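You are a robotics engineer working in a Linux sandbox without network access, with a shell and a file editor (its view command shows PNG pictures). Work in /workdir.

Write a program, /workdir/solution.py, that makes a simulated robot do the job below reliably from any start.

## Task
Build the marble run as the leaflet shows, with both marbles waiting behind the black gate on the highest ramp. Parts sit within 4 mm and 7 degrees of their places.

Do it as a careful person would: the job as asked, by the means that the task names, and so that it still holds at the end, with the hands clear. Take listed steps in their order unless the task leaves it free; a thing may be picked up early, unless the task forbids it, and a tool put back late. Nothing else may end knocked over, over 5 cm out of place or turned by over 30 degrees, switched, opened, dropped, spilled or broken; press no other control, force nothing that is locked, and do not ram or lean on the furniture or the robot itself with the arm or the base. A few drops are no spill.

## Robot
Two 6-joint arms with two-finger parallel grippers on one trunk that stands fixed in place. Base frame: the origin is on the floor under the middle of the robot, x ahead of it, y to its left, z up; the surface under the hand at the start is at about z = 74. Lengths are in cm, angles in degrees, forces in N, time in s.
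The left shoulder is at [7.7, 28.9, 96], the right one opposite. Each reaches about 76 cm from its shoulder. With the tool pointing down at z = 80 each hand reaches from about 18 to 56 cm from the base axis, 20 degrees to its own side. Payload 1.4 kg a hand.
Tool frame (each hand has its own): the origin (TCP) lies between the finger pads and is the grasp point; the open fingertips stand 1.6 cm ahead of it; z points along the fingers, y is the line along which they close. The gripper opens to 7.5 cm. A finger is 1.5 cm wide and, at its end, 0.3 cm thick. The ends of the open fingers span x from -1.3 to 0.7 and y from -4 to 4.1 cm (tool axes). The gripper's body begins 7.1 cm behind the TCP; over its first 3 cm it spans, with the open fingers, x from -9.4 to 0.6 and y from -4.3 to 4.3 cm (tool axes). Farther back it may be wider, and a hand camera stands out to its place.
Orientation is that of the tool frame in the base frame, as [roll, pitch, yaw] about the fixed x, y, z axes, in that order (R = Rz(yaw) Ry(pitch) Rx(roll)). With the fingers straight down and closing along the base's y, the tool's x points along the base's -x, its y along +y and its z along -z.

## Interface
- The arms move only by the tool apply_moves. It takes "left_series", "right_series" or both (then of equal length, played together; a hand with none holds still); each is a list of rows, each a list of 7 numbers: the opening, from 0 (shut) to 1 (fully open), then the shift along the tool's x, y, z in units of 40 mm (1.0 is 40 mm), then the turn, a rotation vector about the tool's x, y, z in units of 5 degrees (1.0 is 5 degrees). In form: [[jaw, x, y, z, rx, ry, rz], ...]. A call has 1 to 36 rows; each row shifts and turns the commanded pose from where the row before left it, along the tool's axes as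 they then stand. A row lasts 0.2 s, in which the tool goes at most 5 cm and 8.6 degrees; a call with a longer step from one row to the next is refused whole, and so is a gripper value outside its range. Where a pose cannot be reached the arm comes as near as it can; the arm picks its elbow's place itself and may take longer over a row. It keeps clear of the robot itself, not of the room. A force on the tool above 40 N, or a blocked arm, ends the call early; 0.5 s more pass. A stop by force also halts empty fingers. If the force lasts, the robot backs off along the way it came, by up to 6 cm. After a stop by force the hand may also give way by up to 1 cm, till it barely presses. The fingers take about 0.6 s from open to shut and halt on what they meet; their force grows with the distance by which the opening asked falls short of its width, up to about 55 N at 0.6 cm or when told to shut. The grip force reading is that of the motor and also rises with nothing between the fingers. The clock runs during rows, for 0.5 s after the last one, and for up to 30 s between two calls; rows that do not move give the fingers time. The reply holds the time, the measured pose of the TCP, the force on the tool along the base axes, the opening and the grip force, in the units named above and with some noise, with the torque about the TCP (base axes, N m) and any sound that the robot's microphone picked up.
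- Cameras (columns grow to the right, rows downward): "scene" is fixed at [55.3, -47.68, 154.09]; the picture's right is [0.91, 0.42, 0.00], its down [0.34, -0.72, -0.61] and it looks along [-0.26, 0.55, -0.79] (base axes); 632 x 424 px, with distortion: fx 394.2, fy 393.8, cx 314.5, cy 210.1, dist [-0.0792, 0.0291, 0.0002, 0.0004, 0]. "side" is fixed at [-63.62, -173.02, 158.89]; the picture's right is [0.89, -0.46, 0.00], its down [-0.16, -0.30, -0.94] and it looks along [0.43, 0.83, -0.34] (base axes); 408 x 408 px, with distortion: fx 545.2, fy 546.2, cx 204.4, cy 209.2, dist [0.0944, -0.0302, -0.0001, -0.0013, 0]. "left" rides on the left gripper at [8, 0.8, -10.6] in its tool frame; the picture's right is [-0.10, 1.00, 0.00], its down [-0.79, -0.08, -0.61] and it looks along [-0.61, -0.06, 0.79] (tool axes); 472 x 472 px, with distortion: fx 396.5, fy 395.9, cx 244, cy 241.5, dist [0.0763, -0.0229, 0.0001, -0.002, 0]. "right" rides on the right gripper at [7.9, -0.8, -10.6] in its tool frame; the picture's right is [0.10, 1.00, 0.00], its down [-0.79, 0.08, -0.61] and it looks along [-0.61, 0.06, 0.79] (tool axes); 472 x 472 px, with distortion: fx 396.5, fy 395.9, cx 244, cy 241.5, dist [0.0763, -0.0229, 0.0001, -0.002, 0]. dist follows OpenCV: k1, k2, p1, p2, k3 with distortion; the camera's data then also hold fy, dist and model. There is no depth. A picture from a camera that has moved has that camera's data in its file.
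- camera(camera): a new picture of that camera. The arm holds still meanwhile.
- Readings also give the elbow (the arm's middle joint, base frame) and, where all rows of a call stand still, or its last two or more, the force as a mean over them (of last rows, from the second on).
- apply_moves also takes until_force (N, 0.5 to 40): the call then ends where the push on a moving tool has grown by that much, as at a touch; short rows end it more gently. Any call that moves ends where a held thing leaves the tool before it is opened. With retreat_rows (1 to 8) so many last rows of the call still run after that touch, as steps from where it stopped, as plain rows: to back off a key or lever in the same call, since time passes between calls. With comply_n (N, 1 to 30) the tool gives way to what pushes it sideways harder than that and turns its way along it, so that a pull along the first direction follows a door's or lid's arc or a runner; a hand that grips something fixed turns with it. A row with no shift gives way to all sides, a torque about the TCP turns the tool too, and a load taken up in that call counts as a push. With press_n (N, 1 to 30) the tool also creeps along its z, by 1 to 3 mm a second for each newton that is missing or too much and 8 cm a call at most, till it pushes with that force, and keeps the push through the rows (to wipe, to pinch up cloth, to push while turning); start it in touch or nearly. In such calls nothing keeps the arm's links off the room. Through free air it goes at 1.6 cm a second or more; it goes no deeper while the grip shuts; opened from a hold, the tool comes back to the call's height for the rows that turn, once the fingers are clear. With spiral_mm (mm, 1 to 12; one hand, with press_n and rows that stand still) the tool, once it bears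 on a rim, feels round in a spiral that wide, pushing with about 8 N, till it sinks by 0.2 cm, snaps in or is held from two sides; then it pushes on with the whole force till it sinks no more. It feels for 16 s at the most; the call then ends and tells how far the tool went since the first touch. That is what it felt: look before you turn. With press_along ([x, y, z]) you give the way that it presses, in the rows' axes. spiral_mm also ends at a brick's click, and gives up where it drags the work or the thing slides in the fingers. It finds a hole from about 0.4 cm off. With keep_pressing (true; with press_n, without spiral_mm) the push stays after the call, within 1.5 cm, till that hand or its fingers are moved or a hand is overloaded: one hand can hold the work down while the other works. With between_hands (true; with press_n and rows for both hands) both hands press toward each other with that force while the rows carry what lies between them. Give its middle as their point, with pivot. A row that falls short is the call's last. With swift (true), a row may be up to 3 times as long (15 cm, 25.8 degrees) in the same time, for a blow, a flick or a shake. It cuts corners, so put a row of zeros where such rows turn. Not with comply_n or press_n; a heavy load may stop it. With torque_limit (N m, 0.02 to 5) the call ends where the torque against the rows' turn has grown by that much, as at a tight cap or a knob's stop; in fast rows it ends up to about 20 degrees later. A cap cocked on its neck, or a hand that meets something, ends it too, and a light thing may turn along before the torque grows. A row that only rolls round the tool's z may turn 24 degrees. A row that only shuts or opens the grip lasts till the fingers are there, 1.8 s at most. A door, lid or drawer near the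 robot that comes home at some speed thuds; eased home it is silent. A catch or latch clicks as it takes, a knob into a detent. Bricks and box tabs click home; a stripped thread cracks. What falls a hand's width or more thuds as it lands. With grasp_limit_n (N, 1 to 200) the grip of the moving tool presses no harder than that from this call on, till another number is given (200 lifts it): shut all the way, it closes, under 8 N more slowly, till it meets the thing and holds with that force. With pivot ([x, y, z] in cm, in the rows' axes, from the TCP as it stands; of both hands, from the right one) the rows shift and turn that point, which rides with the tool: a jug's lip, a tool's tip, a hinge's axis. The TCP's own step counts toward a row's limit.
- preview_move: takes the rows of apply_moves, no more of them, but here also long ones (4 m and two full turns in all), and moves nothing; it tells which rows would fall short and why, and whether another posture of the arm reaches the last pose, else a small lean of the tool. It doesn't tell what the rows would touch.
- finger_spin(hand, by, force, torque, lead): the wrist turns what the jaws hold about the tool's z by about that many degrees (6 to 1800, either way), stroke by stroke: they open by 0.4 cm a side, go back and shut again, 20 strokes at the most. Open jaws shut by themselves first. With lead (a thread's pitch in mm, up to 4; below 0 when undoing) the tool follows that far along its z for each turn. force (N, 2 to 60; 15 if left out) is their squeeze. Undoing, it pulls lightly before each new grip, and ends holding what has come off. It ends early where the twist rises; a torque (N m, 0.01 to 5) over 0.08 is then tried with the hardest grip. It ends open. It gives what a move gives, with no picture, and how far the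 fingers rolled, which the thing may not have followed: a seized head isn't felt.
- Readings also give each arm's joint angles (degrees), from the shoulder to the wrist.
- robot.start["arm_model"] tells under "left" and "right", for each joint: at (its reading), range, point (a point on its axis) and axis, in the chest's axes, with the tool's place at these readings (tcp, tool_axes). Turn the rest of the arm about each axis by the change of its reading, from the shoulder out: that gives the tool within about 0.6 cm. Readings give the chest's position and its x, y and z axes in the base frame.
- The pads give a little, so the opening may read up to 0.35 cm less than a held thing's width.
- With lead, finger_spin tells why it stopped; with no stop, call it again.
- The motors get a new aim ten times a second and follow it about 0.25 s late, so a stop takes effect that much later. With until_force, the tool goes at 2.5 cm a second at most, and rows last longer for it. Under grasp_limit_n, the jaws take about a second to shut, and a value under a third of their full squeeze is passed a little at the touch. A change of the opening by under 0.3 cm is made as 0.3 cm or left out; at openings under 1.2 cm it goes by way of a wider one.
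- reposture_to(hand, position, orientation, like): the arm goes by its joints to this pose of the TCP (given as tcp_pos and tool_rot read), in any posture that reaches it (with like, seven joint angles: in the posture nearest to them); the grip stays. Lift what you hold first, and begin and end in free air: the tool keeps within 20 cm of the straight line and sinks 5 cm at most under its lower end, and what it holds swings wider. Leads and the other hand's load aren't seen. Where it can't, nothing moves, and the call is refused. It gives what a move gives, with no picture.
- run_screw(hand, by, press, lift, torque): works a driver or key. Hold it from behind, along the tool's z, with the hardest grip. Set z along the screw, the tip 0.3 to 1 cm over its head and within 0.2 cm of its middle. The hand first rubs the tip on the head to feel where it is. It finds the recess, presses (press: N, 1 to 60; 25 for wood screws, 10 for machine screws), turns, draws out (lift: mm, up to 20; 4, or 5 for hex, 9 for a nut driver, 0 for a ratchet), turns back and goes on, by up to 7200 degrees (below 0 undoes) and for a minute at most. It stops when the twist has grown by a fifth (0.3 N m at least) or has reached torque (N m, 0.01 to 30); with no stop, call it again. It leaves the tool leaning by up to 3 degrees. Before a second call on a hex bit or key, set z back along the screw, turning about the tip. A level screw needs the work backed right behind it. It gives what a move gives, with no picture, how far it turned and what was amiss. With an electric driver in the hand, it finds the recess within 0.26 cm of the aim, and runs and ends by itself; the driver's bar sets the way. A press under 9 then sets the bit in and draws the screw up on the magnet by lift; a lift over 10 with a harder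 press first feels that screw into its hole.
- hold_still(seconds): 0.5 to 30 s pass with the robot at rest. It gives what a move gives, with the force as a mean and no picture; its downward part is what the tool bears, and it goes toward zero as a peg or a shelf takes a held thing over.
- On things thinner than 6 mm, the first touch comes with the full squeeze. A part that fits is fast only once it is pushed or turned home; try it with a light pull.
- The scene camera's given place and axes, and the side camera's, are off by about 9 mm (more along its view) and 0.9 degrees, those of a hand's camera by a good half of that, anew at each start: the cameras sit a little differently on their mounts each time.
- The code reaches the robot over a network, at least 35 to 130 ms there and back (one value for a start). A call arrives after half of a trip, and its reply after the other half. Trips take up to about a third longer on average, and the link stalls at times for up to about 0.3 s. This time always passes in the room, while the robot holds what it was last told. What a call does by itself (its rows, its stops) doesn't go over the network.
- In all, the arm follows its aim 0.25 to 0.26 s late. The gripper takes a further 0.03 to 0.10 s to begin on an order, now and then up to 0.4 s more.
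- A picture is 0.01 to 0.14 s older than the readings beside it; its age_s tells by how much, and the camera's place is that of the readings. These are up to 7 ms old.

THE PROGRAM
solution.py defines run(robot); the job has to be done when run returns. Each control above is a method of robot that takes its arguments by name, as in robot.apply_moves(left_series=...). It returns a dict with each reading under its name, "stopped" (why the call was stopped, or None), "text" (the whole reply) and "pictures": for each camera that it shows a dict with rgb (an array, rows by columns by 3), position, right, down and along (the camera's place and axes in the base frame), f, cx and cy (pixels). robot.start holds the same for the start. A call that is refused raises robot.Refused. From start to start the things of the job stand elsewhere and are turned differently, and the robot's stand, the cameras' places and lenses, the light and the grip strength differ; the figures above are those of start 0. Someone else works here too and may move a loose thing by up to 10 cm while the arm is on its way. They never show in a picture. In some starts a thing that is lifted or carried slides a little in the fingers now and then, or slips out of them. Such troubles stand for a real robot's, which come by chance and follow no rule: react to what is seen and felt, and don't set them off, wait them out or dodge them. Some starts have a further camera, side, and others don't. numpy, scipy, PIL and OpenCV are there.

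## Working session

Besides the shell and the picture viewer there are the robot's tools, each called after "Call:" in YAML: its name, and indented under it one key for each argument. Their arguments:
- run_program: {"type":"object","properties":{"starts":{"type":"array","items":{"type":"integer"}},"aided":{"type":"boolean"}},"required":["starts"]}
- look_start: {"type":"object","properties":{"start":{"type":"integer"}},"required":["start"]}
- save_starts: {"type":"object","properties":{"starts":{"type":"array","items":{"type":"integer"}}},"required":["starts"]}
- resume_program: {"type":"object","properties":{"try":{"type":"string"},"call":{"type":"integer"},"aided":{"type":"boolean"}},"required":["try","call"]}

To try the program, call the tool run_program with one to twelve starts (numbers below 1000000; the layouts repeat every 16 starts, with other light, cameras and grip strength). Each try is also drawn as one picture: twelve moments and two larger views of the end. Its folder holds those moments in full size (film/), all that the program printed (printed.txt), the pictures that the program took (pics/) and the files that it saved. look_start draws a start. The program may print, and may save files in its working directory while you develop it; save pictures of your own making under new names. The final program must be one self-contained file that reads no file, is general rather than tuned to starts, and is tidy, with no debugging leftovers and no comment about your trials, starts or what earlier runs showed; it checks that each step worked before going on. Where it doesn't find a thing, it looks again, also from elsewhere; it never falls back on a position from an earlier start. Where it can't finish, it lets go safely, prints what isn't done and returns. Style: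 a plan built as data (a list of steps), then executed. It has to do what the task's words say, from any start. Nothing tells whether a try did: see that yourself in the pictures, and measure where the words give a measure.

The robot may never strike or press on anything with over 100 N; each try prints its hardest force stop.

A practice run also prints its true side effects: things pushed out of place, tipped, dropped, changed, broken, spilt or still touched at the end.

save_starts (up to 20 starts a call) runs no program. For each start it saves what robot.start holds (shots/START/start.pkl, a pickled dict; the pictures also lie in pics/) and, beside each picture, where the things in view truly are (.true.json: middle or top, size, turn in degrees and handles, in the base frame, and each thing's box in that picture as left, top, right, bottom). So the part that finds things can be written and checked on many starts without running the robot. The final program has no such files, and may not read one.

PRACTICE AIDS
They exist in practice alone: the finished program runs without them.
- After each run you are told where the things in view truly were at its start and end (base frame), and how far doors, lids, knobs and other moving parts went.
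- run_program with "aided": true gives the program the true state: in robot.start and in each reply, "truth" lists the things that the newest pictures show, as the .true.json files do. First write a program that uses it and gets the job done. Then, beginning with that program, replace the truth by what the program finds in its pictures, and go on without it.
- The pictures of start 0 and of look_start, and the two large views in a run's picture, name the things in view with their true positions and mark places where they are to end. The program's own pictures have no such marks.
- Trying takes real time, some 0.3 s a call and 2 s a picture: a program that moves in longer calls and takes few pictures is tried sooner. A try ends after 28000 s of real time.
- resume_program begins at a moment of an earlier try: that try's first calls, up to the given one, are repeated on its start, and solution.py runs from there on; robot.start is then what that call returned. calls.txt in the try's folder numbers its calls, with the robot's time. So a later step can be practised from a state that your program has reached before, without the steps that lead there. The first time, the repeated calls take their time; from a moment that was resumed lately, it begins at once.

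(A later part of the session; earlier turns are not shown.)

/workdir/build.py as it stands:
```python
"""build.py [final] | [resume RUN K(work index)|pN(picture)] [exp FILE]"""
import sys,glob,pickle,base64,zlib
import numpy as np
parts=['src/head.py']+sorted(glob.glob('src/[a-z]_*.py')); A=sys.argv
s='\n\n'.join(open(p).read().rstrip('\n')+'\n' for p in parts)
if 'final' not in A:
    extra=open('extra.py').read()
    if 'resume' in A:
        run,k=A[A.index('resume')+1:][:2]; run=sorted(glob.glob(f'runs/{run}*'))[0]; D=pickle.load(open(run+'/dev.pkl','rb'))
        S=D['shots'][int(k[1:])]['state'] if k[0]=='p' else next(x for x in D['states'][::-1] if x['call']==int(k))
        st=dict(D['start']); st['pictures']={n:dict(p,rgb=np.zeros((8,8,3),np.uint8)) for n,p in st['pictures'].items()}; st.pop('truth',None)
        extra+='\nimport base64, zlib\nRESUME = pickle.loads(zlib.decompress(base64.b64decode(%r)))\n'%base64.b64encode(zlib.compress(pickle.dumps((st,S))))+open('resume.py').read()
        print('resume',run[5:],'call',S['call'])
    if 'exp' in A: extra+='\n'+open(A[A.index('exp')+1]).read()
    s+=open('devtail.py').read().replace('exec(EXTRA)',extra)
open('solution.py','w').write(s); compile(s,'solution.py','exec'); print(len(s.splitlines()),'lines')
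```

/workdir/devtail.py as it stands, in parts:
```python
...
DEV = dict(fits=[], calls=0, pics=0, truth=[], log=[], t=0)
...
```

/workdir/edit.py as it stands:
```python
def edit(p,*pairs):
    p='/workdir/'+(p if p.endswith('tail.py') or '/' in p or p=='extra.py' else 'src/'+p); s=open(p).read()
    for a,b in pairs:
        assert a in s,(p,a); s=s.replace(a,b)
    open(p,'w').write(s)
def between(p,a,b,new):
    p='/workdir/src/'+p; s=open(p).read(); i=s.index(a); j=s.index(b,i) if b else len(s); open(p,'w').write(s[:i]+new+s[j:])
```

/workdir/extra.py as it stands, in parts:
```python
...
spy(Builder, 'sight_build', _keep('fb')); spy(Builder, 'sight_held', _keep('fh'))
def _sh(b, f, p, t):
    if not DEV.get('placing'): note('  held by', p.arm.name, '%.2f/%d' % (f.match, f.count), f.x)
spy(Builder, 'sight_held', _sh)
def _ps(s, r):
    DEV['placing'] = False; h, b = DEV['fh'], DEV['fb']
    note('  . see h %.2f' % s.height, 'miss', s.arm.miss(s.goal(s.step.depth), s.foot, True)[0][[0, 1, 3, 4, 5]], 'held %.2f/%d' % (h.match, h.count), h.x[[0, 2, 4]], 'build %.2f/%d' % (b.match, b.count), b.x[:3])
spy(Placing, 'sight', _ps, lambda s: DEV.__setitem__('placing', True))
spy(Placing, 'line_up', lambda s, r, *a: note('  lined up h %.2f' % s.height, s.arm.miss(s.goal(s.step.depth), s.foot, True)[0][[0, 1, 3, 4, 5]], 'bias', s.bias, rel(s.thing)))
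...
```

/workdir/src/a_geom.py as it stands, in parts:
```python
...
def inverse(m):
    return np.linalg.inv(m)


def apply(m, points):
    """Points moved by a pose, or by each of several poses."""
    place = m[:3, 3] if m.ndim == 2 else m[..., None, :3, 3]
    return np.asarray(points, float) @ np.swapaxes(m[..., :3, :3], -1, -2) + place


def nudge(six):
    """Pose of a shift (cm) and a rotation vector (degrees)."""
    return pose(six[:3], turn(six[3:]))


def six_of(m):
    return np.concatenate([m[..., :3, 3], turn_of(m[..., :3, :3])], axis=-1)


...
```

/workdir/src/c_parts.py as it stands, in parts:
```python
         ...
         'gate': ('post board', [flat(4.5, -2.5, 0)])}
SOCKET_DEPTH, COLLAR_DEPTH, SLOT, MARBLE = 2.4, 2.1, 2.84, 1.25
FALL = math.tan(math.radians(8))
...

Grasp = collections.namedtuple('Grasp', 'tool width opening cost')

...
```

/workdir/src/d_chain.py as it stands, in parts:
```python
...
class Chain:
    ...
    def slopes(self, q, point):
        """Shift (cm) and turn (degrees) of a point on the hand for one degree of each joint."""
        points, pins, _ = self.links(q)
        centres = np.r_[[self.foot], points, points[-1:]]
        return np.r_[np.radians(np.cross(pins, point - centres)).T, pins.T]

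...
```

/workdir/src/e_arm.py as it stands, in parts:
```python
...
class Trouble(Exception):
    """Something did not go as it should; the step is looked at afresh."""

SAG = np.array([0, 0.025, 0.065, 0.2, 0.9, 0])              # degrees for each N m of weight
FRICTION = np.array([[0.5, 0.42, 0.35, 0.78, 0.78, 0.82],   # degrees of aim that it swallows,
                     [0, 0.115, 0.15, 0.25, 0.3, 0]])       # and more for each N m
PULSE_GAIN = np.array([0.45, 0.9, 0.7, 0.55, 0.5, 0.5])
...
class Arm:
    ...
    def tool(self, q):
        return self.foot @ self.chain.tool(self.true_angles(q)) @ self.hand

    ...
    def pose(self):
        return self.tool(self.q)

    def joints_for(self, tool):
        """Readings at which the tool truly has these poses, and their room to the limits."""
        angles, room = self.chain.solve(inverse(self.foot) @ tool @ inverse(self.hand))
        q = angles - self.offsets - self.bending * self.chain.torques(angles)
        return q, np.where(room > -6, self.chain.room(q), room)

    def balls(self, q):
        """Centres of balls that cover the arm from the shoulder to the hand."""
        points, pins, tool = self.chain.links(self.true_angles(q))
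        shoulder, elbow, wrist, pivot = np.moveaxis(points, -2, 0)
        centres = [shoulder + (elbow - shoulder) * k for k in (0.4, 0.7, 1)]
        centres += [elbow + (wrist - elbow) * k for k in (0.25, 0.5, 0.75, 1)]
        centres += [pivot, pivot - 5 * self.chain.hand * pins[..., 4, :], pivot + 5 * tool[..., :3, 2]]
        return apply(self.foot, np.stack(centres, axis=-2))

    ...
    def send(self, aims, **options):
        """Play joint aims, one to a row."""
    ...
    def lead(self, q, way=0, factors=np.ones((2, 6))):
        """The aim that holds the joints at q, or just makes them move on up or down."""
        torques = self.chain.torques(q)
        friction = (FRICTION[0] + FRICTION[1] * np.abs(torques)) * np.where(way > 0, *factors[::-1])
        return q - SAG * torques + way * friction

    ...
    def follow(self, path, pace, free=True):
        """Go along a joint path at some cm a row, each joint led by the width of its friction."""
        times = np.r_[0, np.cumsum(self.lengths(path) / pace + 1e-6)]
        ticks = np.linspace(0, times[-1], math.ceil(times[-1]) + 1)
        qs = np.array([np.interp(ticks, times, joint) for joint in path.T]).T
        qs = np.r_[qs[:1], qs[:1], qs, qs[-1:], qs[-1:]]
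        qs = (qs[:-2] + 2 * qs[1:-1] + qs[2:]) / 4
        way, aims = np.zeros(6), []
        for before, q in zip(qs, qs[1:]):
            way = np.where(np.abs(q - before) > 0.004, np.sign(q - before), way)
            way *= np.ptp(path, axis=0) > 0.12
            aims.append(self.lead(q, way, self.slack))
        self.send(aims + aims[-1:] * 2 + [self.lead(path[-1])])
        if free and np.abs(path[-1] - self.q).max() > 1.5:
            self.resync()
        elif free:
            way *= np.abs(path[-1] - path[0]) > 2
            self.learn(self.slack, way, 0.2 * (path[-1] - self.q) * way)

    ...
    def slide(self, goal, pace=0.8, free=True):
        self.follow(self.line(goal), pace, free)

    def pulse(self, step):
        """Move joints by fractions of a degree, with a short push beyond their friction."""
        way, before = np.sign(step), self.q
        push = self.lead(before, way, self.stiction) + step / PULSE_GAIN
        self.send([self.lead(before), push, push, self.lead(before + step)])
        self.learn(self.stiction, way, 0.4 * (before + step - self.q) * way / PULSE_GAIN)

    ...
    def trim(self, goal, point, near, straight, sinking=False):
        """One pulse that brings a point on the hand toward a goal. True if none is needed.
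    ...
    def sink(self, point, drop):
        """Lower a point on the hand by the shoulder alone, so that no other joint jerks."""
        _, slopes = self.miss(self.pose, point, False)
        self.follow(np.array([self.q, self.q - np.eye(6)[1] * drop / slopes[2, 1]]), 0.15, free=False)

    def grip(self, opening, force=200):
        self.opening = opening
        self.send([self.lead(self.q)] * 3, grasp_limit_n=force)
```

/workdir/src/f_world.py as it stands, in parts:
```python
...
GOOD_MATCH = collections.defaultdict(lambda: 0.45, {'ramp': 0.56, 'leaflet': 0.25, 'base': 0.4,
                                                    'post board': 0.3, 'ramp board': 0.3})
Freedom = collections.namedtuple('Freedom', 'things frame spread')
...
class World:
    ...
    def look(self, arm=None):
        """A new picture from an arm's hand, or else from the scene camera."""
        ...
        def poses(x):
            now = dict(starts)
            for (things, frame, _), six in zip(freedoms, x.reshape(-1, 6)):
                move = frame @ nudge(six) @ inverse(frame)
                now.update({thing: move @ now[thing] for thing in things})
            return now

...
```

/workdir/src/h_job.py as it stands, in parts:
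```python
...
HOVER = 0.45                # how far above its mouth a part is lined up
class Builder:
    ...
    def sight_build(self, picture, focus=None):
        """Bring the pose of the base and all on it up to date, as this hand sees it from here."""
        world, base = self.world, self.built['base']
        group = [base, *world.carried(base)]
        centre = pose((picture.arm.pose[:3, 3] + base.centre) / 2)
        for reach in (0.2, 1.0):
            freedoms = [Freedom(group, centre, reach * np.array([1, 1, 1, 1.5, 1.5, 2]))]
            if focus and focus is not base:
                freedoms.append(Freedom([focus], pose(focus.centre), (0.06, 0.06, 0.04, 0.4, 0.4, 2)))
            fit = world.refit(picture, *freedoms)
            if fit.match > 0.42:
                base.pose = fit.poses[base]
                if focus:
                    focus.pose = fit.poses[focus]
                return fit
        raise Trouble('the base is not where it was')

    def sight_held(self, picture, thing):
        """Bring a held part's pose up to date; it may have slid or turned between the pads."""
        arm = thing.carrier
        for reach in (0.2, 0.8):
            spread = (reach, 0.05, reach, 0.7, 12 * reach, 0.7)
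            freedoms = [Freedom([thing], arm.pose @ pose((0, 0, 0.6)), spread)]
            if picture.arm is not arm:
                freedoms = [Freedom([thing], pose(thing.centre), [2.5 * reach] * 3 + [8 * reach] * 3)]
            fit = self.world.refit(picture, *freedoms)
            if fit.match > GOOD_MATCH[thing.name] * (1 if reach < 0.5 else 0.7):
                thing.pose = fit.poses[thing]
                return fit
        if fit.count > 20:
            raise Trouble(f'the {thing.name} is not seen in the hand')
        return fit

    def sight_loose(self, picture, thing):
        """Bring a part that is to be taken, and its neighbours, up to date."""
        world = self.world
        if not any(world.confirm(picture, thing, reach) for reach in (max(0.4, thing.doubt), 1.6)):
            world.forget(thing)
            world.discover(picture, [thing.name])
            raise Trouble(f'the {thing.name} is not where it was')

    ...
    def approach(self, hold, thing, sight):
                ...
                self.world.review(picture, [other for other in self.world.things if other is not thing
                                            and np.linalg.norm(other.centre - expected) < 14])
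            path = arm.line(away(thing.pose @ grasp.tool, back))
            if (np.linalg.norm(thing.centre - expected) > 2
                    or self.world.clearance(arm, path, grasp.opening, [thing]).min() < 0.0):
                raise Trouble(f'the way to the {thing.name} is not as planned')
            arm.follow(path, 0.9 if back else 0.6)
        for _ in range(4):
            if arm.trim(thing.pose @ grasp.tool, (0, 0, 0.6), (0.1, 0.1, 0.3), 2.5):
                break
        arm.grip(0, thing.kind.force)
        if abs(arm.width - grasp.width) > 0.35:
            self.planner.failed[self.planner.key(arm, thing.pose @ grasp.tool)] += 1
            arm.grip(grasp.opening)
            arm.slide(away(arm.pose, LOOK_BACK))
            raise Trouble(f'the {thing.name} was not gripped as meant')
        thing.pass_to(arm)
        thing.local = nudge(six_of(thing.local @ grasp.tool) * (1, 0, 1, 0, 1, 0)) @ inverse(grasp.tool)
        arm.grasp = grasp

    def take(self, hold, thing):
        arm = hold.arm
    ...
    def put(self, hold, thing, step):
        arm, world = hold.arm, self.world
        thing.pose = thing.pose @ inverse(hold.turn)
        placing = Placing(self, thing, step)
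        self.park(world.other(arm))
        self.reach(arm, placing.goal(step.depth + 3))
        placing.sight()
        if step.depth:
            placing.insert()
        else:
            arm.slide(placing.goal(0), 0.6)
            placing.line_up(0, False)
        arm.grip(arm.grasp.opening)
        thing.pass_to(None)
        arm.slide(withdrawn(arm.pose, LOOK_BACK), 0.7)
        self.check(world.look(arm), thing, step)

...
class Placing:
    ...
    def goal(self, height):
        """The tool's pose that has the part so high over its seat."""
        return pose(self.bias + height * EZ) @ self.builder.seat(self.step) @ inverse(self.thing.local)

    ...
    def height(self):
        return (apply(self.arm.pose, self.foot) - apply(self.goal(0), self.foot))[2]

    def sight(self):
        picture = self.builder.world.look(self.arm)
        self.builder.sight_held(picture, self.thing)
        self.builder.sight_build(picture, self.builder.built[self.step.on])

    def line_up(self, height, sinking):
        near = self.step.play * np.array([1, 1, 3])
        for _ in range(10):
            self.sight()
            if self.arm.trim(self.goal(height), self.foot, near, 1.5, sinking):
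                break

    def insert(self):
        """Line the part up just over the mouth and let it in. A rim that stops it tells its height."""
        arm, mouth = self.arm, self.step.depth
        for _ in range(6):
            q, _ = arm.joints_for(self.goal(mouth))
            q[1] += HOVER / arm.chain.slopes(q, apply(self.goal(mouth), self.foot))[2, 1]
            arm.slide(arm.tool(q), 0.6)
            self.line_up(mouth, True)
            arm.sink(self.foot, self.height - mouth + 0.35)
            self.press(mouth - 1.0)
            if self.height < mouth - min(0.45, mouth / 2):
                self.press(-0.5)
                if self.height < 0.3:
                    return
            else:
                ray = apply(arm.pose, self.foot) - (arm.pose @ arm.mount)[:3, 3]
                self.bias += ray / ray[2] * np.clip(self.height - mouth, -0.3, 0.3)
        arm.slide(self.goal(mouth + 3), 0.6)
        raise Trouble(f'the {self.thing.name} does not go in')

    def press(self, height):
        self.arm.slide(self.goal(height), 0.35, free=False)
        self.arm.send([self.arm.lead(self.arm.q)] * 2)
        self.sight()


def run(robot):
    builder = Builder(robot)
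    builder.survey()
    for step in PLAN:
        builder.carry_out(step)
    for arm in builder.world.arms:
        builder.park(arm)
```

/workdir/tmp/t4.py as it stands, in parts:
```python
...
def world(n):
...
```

View /workdir/tmp/m.png

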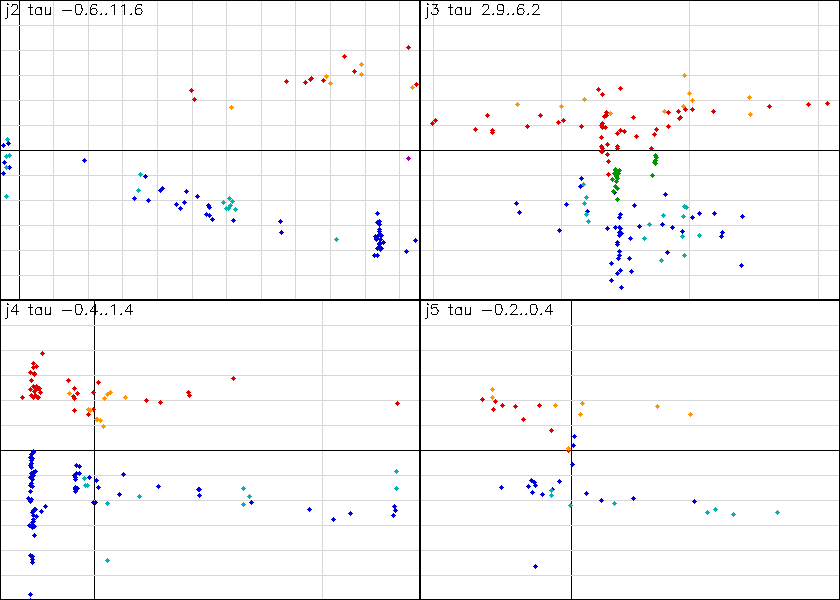

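```bash
cd /workdir; python3 - <<'EOF'
from edit import *
edit('c_parts.py',("= 2.4, 2.1, 2.84","= 2.0, 2.1, 2.84"))
edit('e_arm.py',("[0, 0.025, 0.065, 0.2, 0.9, 0]","[0, 0.02, 0.11, 0.2, 1.1, 0]"),("[0.5, 0.42, 0.35, 0.78, 0.78, 0.82]","[0.5, 0.44, 0.35, 0.88, 0.78, 0.82]"),("[0, 0.115, 0.15, 0.25, 0.3, 0]","[0, 0.12, 0.17, 0.15, 0.2, 0]"),
("""        way, aims = np.zeros(6), []
        for before, q in zip(qs, qs[1:]):
            way = np.where(np.abs(q - before) > 0.004, np.sign(q - before), way)
            way *= np.ptp(path, axis=0) > 0.12
            aims.append(self.lead(q, way, self.slack))
        self.send(aims + aims[-1:] * 2 + [self.lead(path[-1])])
""","""        way, aims, moving = np.zeros(6), [], np.ptp(path, axis=0) > 0.12
        for before, q in zip(qs, qs[1:]):
            way = np.where(np.abs(q - before) > 0.004, np.sign(q - before), way)
            aims.append(self.lead(q, way, self.slack))
        self.send(np.where(moving, aims + aims[-1:] * 2 + [self.lead(path[-1])], self.aim))
"""),
("self.send([self.lead(before), push, push, self.lead(before + step)])","self.send(np.where(way, [self.lead(before), push, push, self.lead(before + step)], self.aim))"),
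("self.send([self.lead(self.q)] * 3, grasp_limit_n=force)","self.send([self.aim] * 3, grasp_limit_n=force)"),
("""    def grip(self""","""    def relax(self):
        \"\"\"Stop pushing on whatever the hand has met.\"\"\"
        self.send([self.lead(self.q)] * 2)

    def grip(self"""))
between('h_job.py',"    def sight_held(self","    def sight_loose",'''    def sight_held(self, picture, thing, settled=False):
        """Bring a held part's pose up to date; it may have slid or turned between the pads.

        A settled pose is given up only for one that fits clearly better.
        """
        arm, refit, before = thing.carrier, self.world.refit, thing.local
        kept = refit(picture, Freedom([thing], thing.pose, [1e-3] * 6), tries=0)
        thing.local = arm.centred(before)
        for reach in (0.2, 0.8):
            freedom = Freedom([thing], arm.pose @ pose(PAD), (reach, 0.04, reach, 0.4, 12 * reach, 0.5))
            if picture.arm is not arm:
                freedom = Freedom([thing], pose(thing.centre), [2.5 * reach] * 3 + [8 * reach] * 3)
            fit = refit(picture, freedom)
            if fit.match > GOOD_MATCH[thing.name] * (1 if reach < 0.5 else 0.7):
                break
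        else:
            if fit.count > 20:
                raise Trouble(f'the {thing.name} is not seen in the hand')
        thing.local = before
        if fit.match > kept.match + (0.08 if settled else -0.05):
            thing.pose = fit.poses[thing]
        else:
            fit = kept
        return fit

''')
edit('h_job.py',("""        thing.local = nudge(six_of(thing.local @ grasp.tool) * (1, 0, 1, 0, 1, 0)) @ inverse(grasp.tool)
        arm.grasp = grasp
""","""        arm.grasp = grasp
        thing.local = arm.centred(thing.local)
"""),("grasp.tool, (0, 0, 0.6), (0.1","grasp.tool, PAD, (0.1"),
("""        placing.sight()
        if step.depth""","""        placing.sight(False)
        if step.depth"""),
("""    def sight(self):
        picture = self.builder.world.look(self.arm)
        self.builder.sight_held(picture, self.thing)
""","""    def sight(self, settled=True):
        picture = self.builder.world.look(self.arm)
        self.builder.sight_held(picture, self.thing, settled)
"""),
("freedoms.append(Freedom([focus], pose(focus.centre), (0.06, 0.06, 0.04, 0.4, 0.4, 2)))","freedoms.append(Freedom([focus], pose(focus.centre), (0.05, 0.05, 0.02, 0.5, 0.5, 1)))"))
between('h_job.py',"    def line_up(self","def run(robot)",'''    def line_up(self, height, sinking):
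        near = self.step.play * np.array([1, 1, 3])
        for _ in range(10):
            self.sight()
            if (sinking and self.height < height
                    or self.arm.trim(self.goal(height), self.foot, near, 1.5, sinking)):
                break

    def press(self, height):
        self.arm.slide(self.goal(height), 0.35, free=False)
        self.arm.relax()
        self.sight()

    def enter(self):
        """Line the part up just over the mouth and let it in. A rim that stops it tells its height."""
        arm, mouth = self.arm, self.step.depth
        q, _ = arm.joints_for(self.goal(mouth))
        q[1] += HOVER / arm.chain.slopes(q, apply(self.goal(mouth), self.foot))[2, 1]
        arm.slide(arm.tool(q), 0.6)
        self.line_up(mouth, True)
        arm.sink(self.foot, max(self.height - mouth + 0.35, 0.1))
        self.press(mouth - 1.0)
        if self.height < mouth - min(0.45, mouth / 2):
            return True
        ray = apply(arm.pose, self.foot) - (arm.pose @ arm.mount)[:3, 3]
        self.bias += ray / ray[2] * np.clip(self.height - mouth, -0.3, 0.3)
        return False

    def insert(self):
        if not any(self.enter() for _ in range(6)):
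            self.arm.slide(self.goal(self.step.depth + 3), 0.6)
            raise Trouble(f'the {self.thing.name} does not go in')
        for beyond in (0.4, 0.9):
            if self.height > 0.2:
                self.press(-beyond)


''')
edit('e_arm.py',("    def balls(self, q):","""    def centred(self, held):
        \"\"\"A held part's pose in the hand, put straight between the pads.\"\"\"
        return nudge(six_of(held @ self.grasp.tool) * (1, 0, 1, 0, 1, 0)) @ inverse(self.grasp.tool)

    def balls(self, q):"""))
edit('c_parts.py',("Grasp = collections","PAD = (0, 0, 0.6)                           # the middle of the grip, in the tool's frame\nGrasp = collections"))
edit('h_job.py',("thing.pose = thing.pose @ inverse(hold.turn)\n        placing","thing.pose = thing.pose @ inverse(hold.turn)\n        arm.grasp = arm.grasp._replace(tool=hold.turn @ arm.grasp.tool)\n        placing"))
edit('extra.py',("def _sh(b, f, p, t):","def _sh(b, f, p, t, *a):"),("def _ps(s, r):","def _ps(s, r, *a):"),("lambda s: DEV.__setitem__('placing', True)","lambda s, *a: DEV.__setitem__('placing', True)"))
EOF
python3 build.py
```

```text
2243 lines
```

Call:
run_program:
  starts: [0]
  aided: true

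```text
start 0: the program ran to its end; ended at 856 s after 328 calls; force stops 0; side effects: none; picture: runs/017_start0/film.png
truly, at the start (base frame, cm): marble run base middle [41.3, -2.3, 75.5], turned -94.0 degrees; catch cup middle [31.9, -22.5, 76.3], turned -93.0 degrees; red post middle [45.4, -22.8, 83.2], turned -93.0 degrees; wooden ramp middle [24.0, 22.4, 78.4], turned -71.0 degrees; yellow post middle [45.0, -30.3, 81.4], turned -93.0 degrees; wooden ramp middle [30.1, 24.5, 78.4], turned -71.0 degrees; green post middle [39.4, -22.4, 79.6], turned -93.0 degrees; wooden ramp middle [36.1, 26.6, 78.4], turned -71.0 degrees; blue post middle [35.7, -30.2, 77.8], turned 119.0 degrees; wooden ramp middle [43.7, 23.7, 78.1], turned -68.0 degrees; start gate middle [31.5, -30.5, 76.7], turned -93.0 degrees; glass marble middle [21.9, -11.6, 75.2], turned 93.0 degrees; glass marble middle [24.3, -28.1, 76.3], turned -93.0 degrees; ramp board middle [32.3, 25.3, 75.6], turned -71.0 degrees; post board middle [34.2, -26.2, 75.1], turned -93.0 degrees; marble run leaflet middle [66.9, 4.3, 87.3], turned -95.0 degrees
truly, at the end (base frame, cm): marble run base middle [41.3, -2.3, 75.5], turned -94.0 degrees; catch cup middle [47.4, -8.8, 78.0], turned 113.0 degrees; red post middle [45.4, -22.7, 83.2], turned -93.0 degrees; wooden ramp middle [46.0, 4.7, 84.0], turned -161.0 degrees; yellow post middle [48.1, 3.2, 77.6], turned -94.0 degrees; wooden ramp middle [35.4, -0.3, 85.2], turned -93.0 degrees; green post middle [35.4, -0.9, 79.3], turned -3.0 degrees; wooden ramp middle [39.3, -8.2, 81.6], turned -4.0 degrees; blue post middle [39.9, -8.2, 77.5], turned 86.0 degrees; wooden ramp middle [43.3, 3.4, 81.9], turned 167.0 degrees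; start gate middle [31.5, -30.5, 76.7], turned -93.0 degrees; glass marble middle [21.9, -11.6, 75.2], turned 93.0 degrees; glass marble middle [24.3, -28.1, 76.3], turned -93.0 degrees; ramp board middle [32.3, 25.2, 75.6], turned -71.0 degrees; marble run leaflet middle [66.9, 4.3, 87.3], turned -95.0 degrees
ramp on the yellow post: the ramp is not where it was let go
ramp on the yellow post: the ramp is not where it was let go
ramp on the yellow post: the ramp is not where it was
ramp on the yellow post: the ramp is not where it was
ep)
    ~~~~~~~~~^^^^^^
  File "solution.py", line 2166, in g
    r = f(self, *a, **k)
  File "solution.py", line 2166, in g
    r = f(self, *a, **k)
  File "solution.py", line 2048, in work
    self.take(hold, thing)
    ~~~~~~~~~^^^^^^^^^^^^^
  File "solution.py", line 1971, in take
    self.approach(hold, thing, self.sight_loose)
    ~~~~~~~~~~~~~^^^^^^^^^^^^^^^^^^^^^^^^^^^^^^^
  File "solution.py", line 1946, in approach
    sight(picture, thing)
    ~~~~~^^^^^^^^^^^^^^^^
  File "solution.py", line 2166, in g
    r = f(self, *a, **k)
  File "solution.py", line 1933, in sight_loose
    raise Trouble(f'the {thing.name} is not where it was')
<run_path>.Trouble: the ramp is not where it was

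[328c 117p 257s] end, robot time 856.0
```

```bash
cd /workdir && ls && wc -l src/*.py
```

```text
ba.py
build.py
cmp.py
dev.py
devtail.py
edit.py
explib.py
explib2.py
extra.py
kin.py
lg
mont.py
pics
replay.py
resume.py
runs
shots
solution.py
src
start0
tmp
view.py
   135 src/a_geom.py
   464 src/b_vision.py
   242 src/c_parts.py
    97 src/d_chain.py
   243 src/e_arm.py
   283 src/f_world.py
   227 src/g_plan.py
   423 src/h_job.py
    11 src/head.py
  2125 total
```

```bash
cd /workdir && ./lg 017 | cut -c1-220 | head -150
```

```text
[34c 13p] WORK cup
[34c 13p] route cup [32.99 -22.88 76.13] ['take right 1.5 [.2 . 2.3] [. . -1.]', 'put right 1.1 [.2 . 2.3] [. . -1.]']
[37c 14p] loose cup [32.75 -22.73 76.2] .75/163 [-.25 .15 .07 .48 .14 -.]
[39c 15p] loose cup [32.71 -22.66 76.23] .73/163 [-.03 .07 .03 .28 .15 -.]
[41c 15p] grip right 0 5.82
[43c 16p] held by right .65/145 [-.01 .02 -.02 .13 -.14 -.01]
[43c 16p] WORK cup
[43c 16p] route cup [32.82 -22.63 80.79] ['put right 1.2 [.1 . 2.2] [. -. -1.]']
[64c 25p] lined up h .80 [.02 .03 .55 .15 -.03] bias [. . .] TRUE [5.95 6.63 2.2] yaw -153 tilt 0 err [-. .08 -.] base [41.3, -2.3]-94
[68c 26p] pressed to -.58: h -.03 F [4. 2.5 .] slid [-. -. -.] TRUE [6.06 6.54 1.4] yaw -153 tilt 0 err [-.02 .05 -.03] base [41.3, -2.3]-94
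[69c 26p] grip right 7.5 7.5
[71c 27p] CHECK cup .69/150 [.02 -.08 -.01 -.22 .17 .01] TRUE [6.06 6.54 1.4] yaw -153 tilt 0 err [-.03 -.01 -.01] base [41.3, -2.3]-94
[71c 27p] WORK blue post
[71c 27p] route blue post [36.81 -30.54 77.65] ['take right 1.4 [. . 2.2] [.2 . -1.]', 'put right .2 [. . 2.2] [.2 . -1.]']
[75c 28p] loose blue post [36.55 -30.48 77.67] .70/138 [-.25 .06 .02 -.03 -.29 -1.54]
[77c 29p] loose blue post [36.56 -30.44 77.85] .85/138 [.01 .04 .18 -.09 .43 1.12]
[80c 29p] grip right 0 1.9
[82c 30p] held by right .62/93 [.04 .01 .01 -.06 .09 .01]
[82c 30p] WORK blue post
[82c 30p] route blue post [36.35 -30.51 82.21] ['put right .2 [. . 2.1] [.2 . -1.]']
[92c 34p] lined up h 2.31 [-.02 -.01 -.58 -.5 -.34] bias [. . .] TRUE [5.98 -.89 3.2] yaw -180 tilt 1 err [-.02 -. .01] base [41.3, -2.3]-94
[96c 35p] pressed to 1.10: h .97 F [-1.6 -1.5 -.4] slid [. . .] TRUE [5.98 -.99 1.8] yaw -180 tilt 0 err [.03 -.02 .07] base [41.3, -2.3]-94
[99c 36p] pressed to -.40: h .02 F [-2.7 -2. -.6] slid [. -. .] TRUE [5.98 -.99 .9] yaw -180 tilt 0 err [.05 -.01 .02] base [41.3, -2.3]-94
[100c 36p] grip right 3.6 3.62
[102c 37p] CHECK blue post .50/94 [-.01 -.02 .02 .24 -.08 .27] TRUE [5.98 -.99 .9] yaw -180 tilt 0 err [.03 -.02 .02] base [41.3, -2.3]-94
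[102c 37p] WORK ramp on the blue post
[102c 37p] route ramp [37.18 26.54 78.38] ['take left .4 [-5.1 . 4.5] [.2 . -1.]', 'put left .2 [-5.1 . 4.5] [.2 . -1.]']
[103c 37p] resync right
[107c 38p] loose ramp [36.97 26.55 78.45] .75/412 [-.21 .01 .07 .35 -.12 .53]
[109c 39p] loose ramp [36.96 26.49 78.41] .70/408 [-.01 -.06 -.04 .43 -.03 -.14]
[111c 39p] grip left 0 3.73
[113c 40p] held by left .65/375 [-.01 . .02 .16 -.19 .43]
[113c 40p] WORK ramp on the blue post
[113c 40p] route ramp [36.83 26.44 82.88] ['put left .2 [-5. -. 4.5] [.2 . -1.]']
[122c 44p] lined up h 2.43 [. -.01 -.53 -.02 -.07] bias [. . .] TRUE [6.12 -1.58 7.4] yaw 90 tilt 0 err [.01 .02 .] base [41.3, -2.3]-94
[126c 45p] pressed to 1.10: h .96 F [1.4 -.5 -.4] slid [. . .] TRUE [6.03 -1.68 5.9] yaw 90 tilt 0 err [.04 .09 .03] base [41.3, -2.3]-94
[129c 46p] pressed to -.40: h .16 F [-6.1 8.4 -2.] slid [. . .] TRUE [6.03 -1.58 5.1] yaw 91 tilt 0 err [.04 .01 .03] base [41.3, -2.3]-94
[130c 46p] grip left 5.1 5.14
[132c 47p] CHECK ramp on the blue post .81/411 [.08 .05 .04 .19 -.19 .08] TRUE [6.03 -1.58 5.] yaw 90 tilt 0 err [-.03 .04 .01] base [41.3, -2.3]-94
[132c 47p] WORK green post
[132c 47p] route green post [40.33 -22.71 79.5] ['take right 1.2 [-.4 . 3.8] [.5 . -.9]', 'put right 1.0 [-.4 . 3.8] [.5 . -.9]']
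[133c 47p] resync left
[136c 48p] loose green post [40.68 -22.74 79.43] .81/148 [.35 -.03 -.07 -.12 -.37 1.25]
[138c 49p] loose green post [40.43 -22.81 79.59] .60/156 [-.25 -.07 .16 -.23 -.3 -1.61]
[140c 49p] grip right 0 1.92
[142c 50p] held by right .78/151 [-.02 .06 .24 -.94 -.31 -.64]
[142c 50p] WORK green post
[142c 50p] route green post [40.59 -22.73 83.84] ['put right .9 [-.5 -. 4.] [.5 -. -.9]']
[157c 57p] lined up h 2.47 [-. .02 .26 -.15 -.02] bias [. . .] TRUE [-1.09 -5.89 5.2] yaw 89 tilt 0 err [-.01 .01 -.03] base [41.3, -2.3]-94
[161c 58p] pressed to 1.10: h 1.06 F [-1.8 -1. -.5] slid [-. . -.] TRUE [-.98 -6.08 3.8] yaw 89 tilt 0 err [-.01 .09 -.04] base [41.3, -2.3]-94
[164c 59p] pressed to -.40: h .01 F [-1.5 -1.2 -.2] slid [-. . -.] TRUE [-.98 -6.08 2.7] yaw 89 tilt 0 err [.01 .09 .01] base [41.3, -2.3]-94
[165c 59p] grip right 3.6 3.62
[167c 60p] CHECK green post .83/134 [-.02 .01 -.01 -.36 .8 -.4] TRUE [-.99 -5.98 2.7] yaw 89 tilt 0 err [-.04 -. -.01] base [41.3, -2.3]-94
[167c 60p] WORK ramp on the green post
[167c 60p] route ramp [30.91 24.45 78.46] ['take left .3 [-.3 . 3.8] [.2 . -1.]', 'put left .2 [-.3 . 3.8] [.2 . -1.]']
[170c 61p] loose ramp [30.87 24.29 78.46] .81/291 [-.04 -.16 . .19 .13 -.15]
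[172c 62p] loose ramp [30.88 24.33 78.41] .74/306 [.01 .03 -.05 .28 .3 .07]
[174c 62p] grip left 0 3.73
[176c 63p] held by left .72/331 [-.02 -. .03 -.06 -.1 .16]
[176c 63p] WORK ramp on the green post
[176c 63p] route ramp [30.75 24.35 82.82] ['put left .2 [-.2 . 3.8] [.2 -. -1.]']
[183c 66p] lined up h 2.47 [-. -.02 -.09 .05 .34] bias [. . .] TRUE [-1.48 -6.02 11.1] yaw 0 tilt 1 err [-.02 .12 -.09] base [41.3, -2.3]-94
[187c 67p] pressed to 1.10: h .93 F [. .4 -.7] slid [-. . -.] TRUE [-1.48 -6.12 9.5] yaw 0 tilt 1 err [.03 .12 -.03] base [41.3, -2.3]-94
[190c 68p] pressed to -.40: h .06 F [-5.1 5.1 -2.8] slid [-. . -.] TRUE [-1.49 -5.92 8.7] yaw 0 tilt 1 err [.01 .06 -.09] base [41.3, -2.3]-94
[191c 68p] grip left 5.1 5.14
[193c 69p] CHECK ramp on the green post .80/284 [-.03 .09 .08 .23 -1.15 .12] TRUE [-1.58 -6.03 8.6] yaw 0 tilt 0 err [-.05 .15 .01] base [41.3, -2.3]-94
[193c 69p] WORK yellow post
[193c 69p] route yellow post [45.91 -30.61 81.34] ['take right .3 [-.3 . 5.7] [.3 . -.9]', 'put right .5 [-.3 . 5.7] [.3 . -.9]']
[194c 69p] resync left
[197c 70p] loose yellow post [46.28 -30.64 81.16] .83/196 [.37 -.03 -.19 -.23 -.46 .69]
[199c 71p] loose yellow post [46.29 -30.49 81.22] .80/205 [.01 .15 .06 -.17 -.39 1.72]
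[202c 71p] grip right 0 1.9
[204c 72p] held by right .79/212 [.13 .09 .3 -.29 -.11 -1.5]
[204c 72p] WORK yellow post
[204c 72p] route yellow post [46.02 -30.35 85.17] ['put right .6 [-.3 -.1 6.1] [.3 -. -.9]']
[219c 79p] lined up h 2.28 [.01 -.01 .07 .18 .01] bias [. . .] TRUE [-5.96 .59 7.4] yaw -2 tilt 0 err [-.1 .42 -.62] base [41.3, -2.3]-94
[223c 80p] pressed to 1.10: h 1.51 F [2.7 3. .5] slid [-. . -.] TRUE [-5.75 .5 6.6] yaw -2 tilt 0 err [-.12 .36 -.59] base [41.3, -2.3]-94
[226c 81p] pressed to -.40: h 1.50 F [-3. -2.8 -1.4] slid [-. -. -.] TRUE [-5.75 .5 6.6] yaw -1 tilt 0 err [-.14 .44 -.6] base [41.3, -2.3]-94
[229c 82p] pressed to -.90: h 1.45 F [-2.3 -2.1 -.3] slid [. . -.] TRUE [-5.86 .69 6.6] yaw -1 tilt 1 err [-.09 .7 -.66] base [41.3, -2.3]-94
[230c 82p] grip right 3.6 3.62
[232c 83p] CHECK yellow post .55/163 [. .02 -. -1.22 .01 -1.19] TRUE [-5.86 6.41 1.] yaw -1 tilt 91 err [-.12 -5.41 3.5] base [41.3, -2.3]-94
[232c 83p] WORK ramp on the yellow post
[232c 83p] route ramp [44.57 23.69 78.18] ['take left 1.3 [-5.2 . 4.4] [.8 . -.6]', 'pass right 3.4 [1.9 . 3.5] [-.3 . -.9]', 'put right .5 [1.9 . 3.5] [-.3 . -.9]']
[235c 84p] loose ramp [44.52 23.96 77.99] .77/417 [-.05 .27 -.19 .42 .3 -.02]
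[237c 85p] loose ramp [44.52 23.94 77.96] .79/396 [.01 -.01 -.03 .5 .2 -.06]
[240c 85p] grip left 0 3.74
[242c 86p] held by left .82/320 [-.01 -.01 . .44 .19 -.02]
[242c 86p] WORK ramp on the yellow post
[242c 86p] route ramp [44.46 23.87 82.34] ['pass right 3.4 [1.9 . 3.5] [-.3 . -.9]', 'put right .5 [1.9 . 3.5] [-.3 . -.9]']
[245c 87p] held by left .63/320 [. -.01 . .24 .01 -.26]
[247c 88p] held by right .68/448 [-.04 -.03 -.01 -.61 -.68 .3]
[249c 89p] held by right .68/371 [.1 -. -.02 .25 -.58 .28]
[251c 89p] grip right 0 3.73
[252c 89p] grip left 5.1 5.14
[255c 90p] held by right .64/333 [.03 . -.04 .05 .36 .15]
[255c 90p] WORK ramp on the yellow post
[255c 90p] route ramp [23.89 -7.95 100.69] ['put right .5 [1.9 . 3.5] [-.3 -. -.9]']
[259c 92p] lined up h 1.98 [.06 -.12 .33 -.01 .22] bias [. . .] TRUE [-5.81 1.4 14.1] yaw -90 tilt 2 err [.01 .13 .03] base [41.3, -2.3]-94
[263c 93p] pressed to 1.10: h .67 F [4.3 4.8 1.9] slid [. -. .] TRUE [-5.7 1.31 12.8] yaw -90 tilt 2 err [.02 .1 .01] base [41.3, -2.3]-94
[266c 94p] pressed to -.40: h -.65 F [2. 1.9 .1] slid [. -. .] TRUE [-5.7 1.31 11.6] yaw -90 tilt 2 err [.17 .25 -.11] base [41.3, -2.3]-94
[267c 94p] grip right 5.1 5.14
[269c 95p] CHECK ramp on the yellow post .25/514 None TRUE [-6.25 1.87 5.3] yaw -97 tilt 33 err [.57 -.27 6.85] base [41.3, -2.3]-94
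[269c 95p] forget ramp [44.11 3.07 88.83]
[269c 95p] TROUBLE the ramp is not where it was let go
[269c 95p] WORK ramp on the yellow post
[276c 98p] resync left
[279c 99p] route ramp [24.72 22.39 78.46] ['take right 1.0 [.4 . 3.7] [-.5 . -.9]', 'put right 1.0 [.4 . 3.7] [-.5 . -.9]']
[282c 100p] loose ramp [24.87 22.34 78.66] .81/316 [.14 -.06 .2 .28 .21 .25]
[284c 101p] loose ramp [24.83 22.31 78.71] .73/388 [-.04 -.02 .05 .55 .08 .05]
[287c 101p] grip right 0 3.73
[289c 102p] held by right .67/334 [-.09 .01 .01 -.11 -.04 -.15]
[289c 102p] WORK ramp on the yellow post
[289c 102p] route ramp [24.82 22.34 82.55] ['put right 1.0 [.5 . 3.7] [-.5 . -.9]']
[298c 106p] lined up h 2.52 [-. .02 .7 .08 .23] bias [. . .] TRUE [-5.71 1.4 14.6] yaw -90 tilt 2 err [-.01 .24 .07] base [41.3, -2.3]-94
[302c 107p] pressed to 1.10: h .96 F [-2.2 -1.7 -1.] slid [. -. .] TRUE [-5.71 1.4 12.9] yaw -90 tilt 2 err [-.05 .04 .22] base [41.3, -2.3]-94
[305c 108p] pressed to -.40: h -.58 F [-.1 .5 -.4] slid [. -. .] TRUE [-5.81 1.4 11.5] yaw -90 tilt 2 err [.02 .25 .06] base [41.3, -2.3]-94
[306c 108p] grip right 5.1 5.14
[308c 109p] CHECK ramp on the yellow post .25/465 None TRUE [-7.31 4.2 7.4] yaw -67 tilt 58 err [1.63 -2.6 4.75] base [41.3, -2.3]-94
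[308c 109p] forget ramp [44.09 3.03 88.79]
[308c 109p] TROUBLE the ramp is not where it was let go
[308c 109p] WORK ramp on the yellow post
[313c 111p] resync right
[316c 112p] route ramp [53.69 -21.05 77.12] None
[316c 112p] route ramp [18.98 18.03 80.49] ['take left 1.6 [-5.4 . 3.9] [1. . -.2]', 'pass right 3.9 [.3 . 3.7] [-.3 . -.9]', 'put right .7 [.3 . 3.7] [-.3 . -.9]']
[318c 113p] forget ramp [18.98 18.03 80.49]
[318c 113p] TROUBLE the ramp is not where it was
[318c 113p] WORK ramp on the yellow post
[325c 116p] route ramp [53.69 -21.05 77.12] None
[325c 116p] route ramp [37.66 18.23 81.19] ['take left .1 [-5.4 . 4.1] [1. . -.]', 'pass right 3.7 [.3 . 3.7] [-.3 . -.9]', 'put right .7 [.3 . 3.7] [-.3 . -.9]']
[328c 117p] forget ramp [37.66 18.23 81.19]
[328c 117p] TROUBLE the ramp is not where it was
<run_path>.Trouble: the ramp is not where it was

[328c 117p] end, robot time 856.0
```

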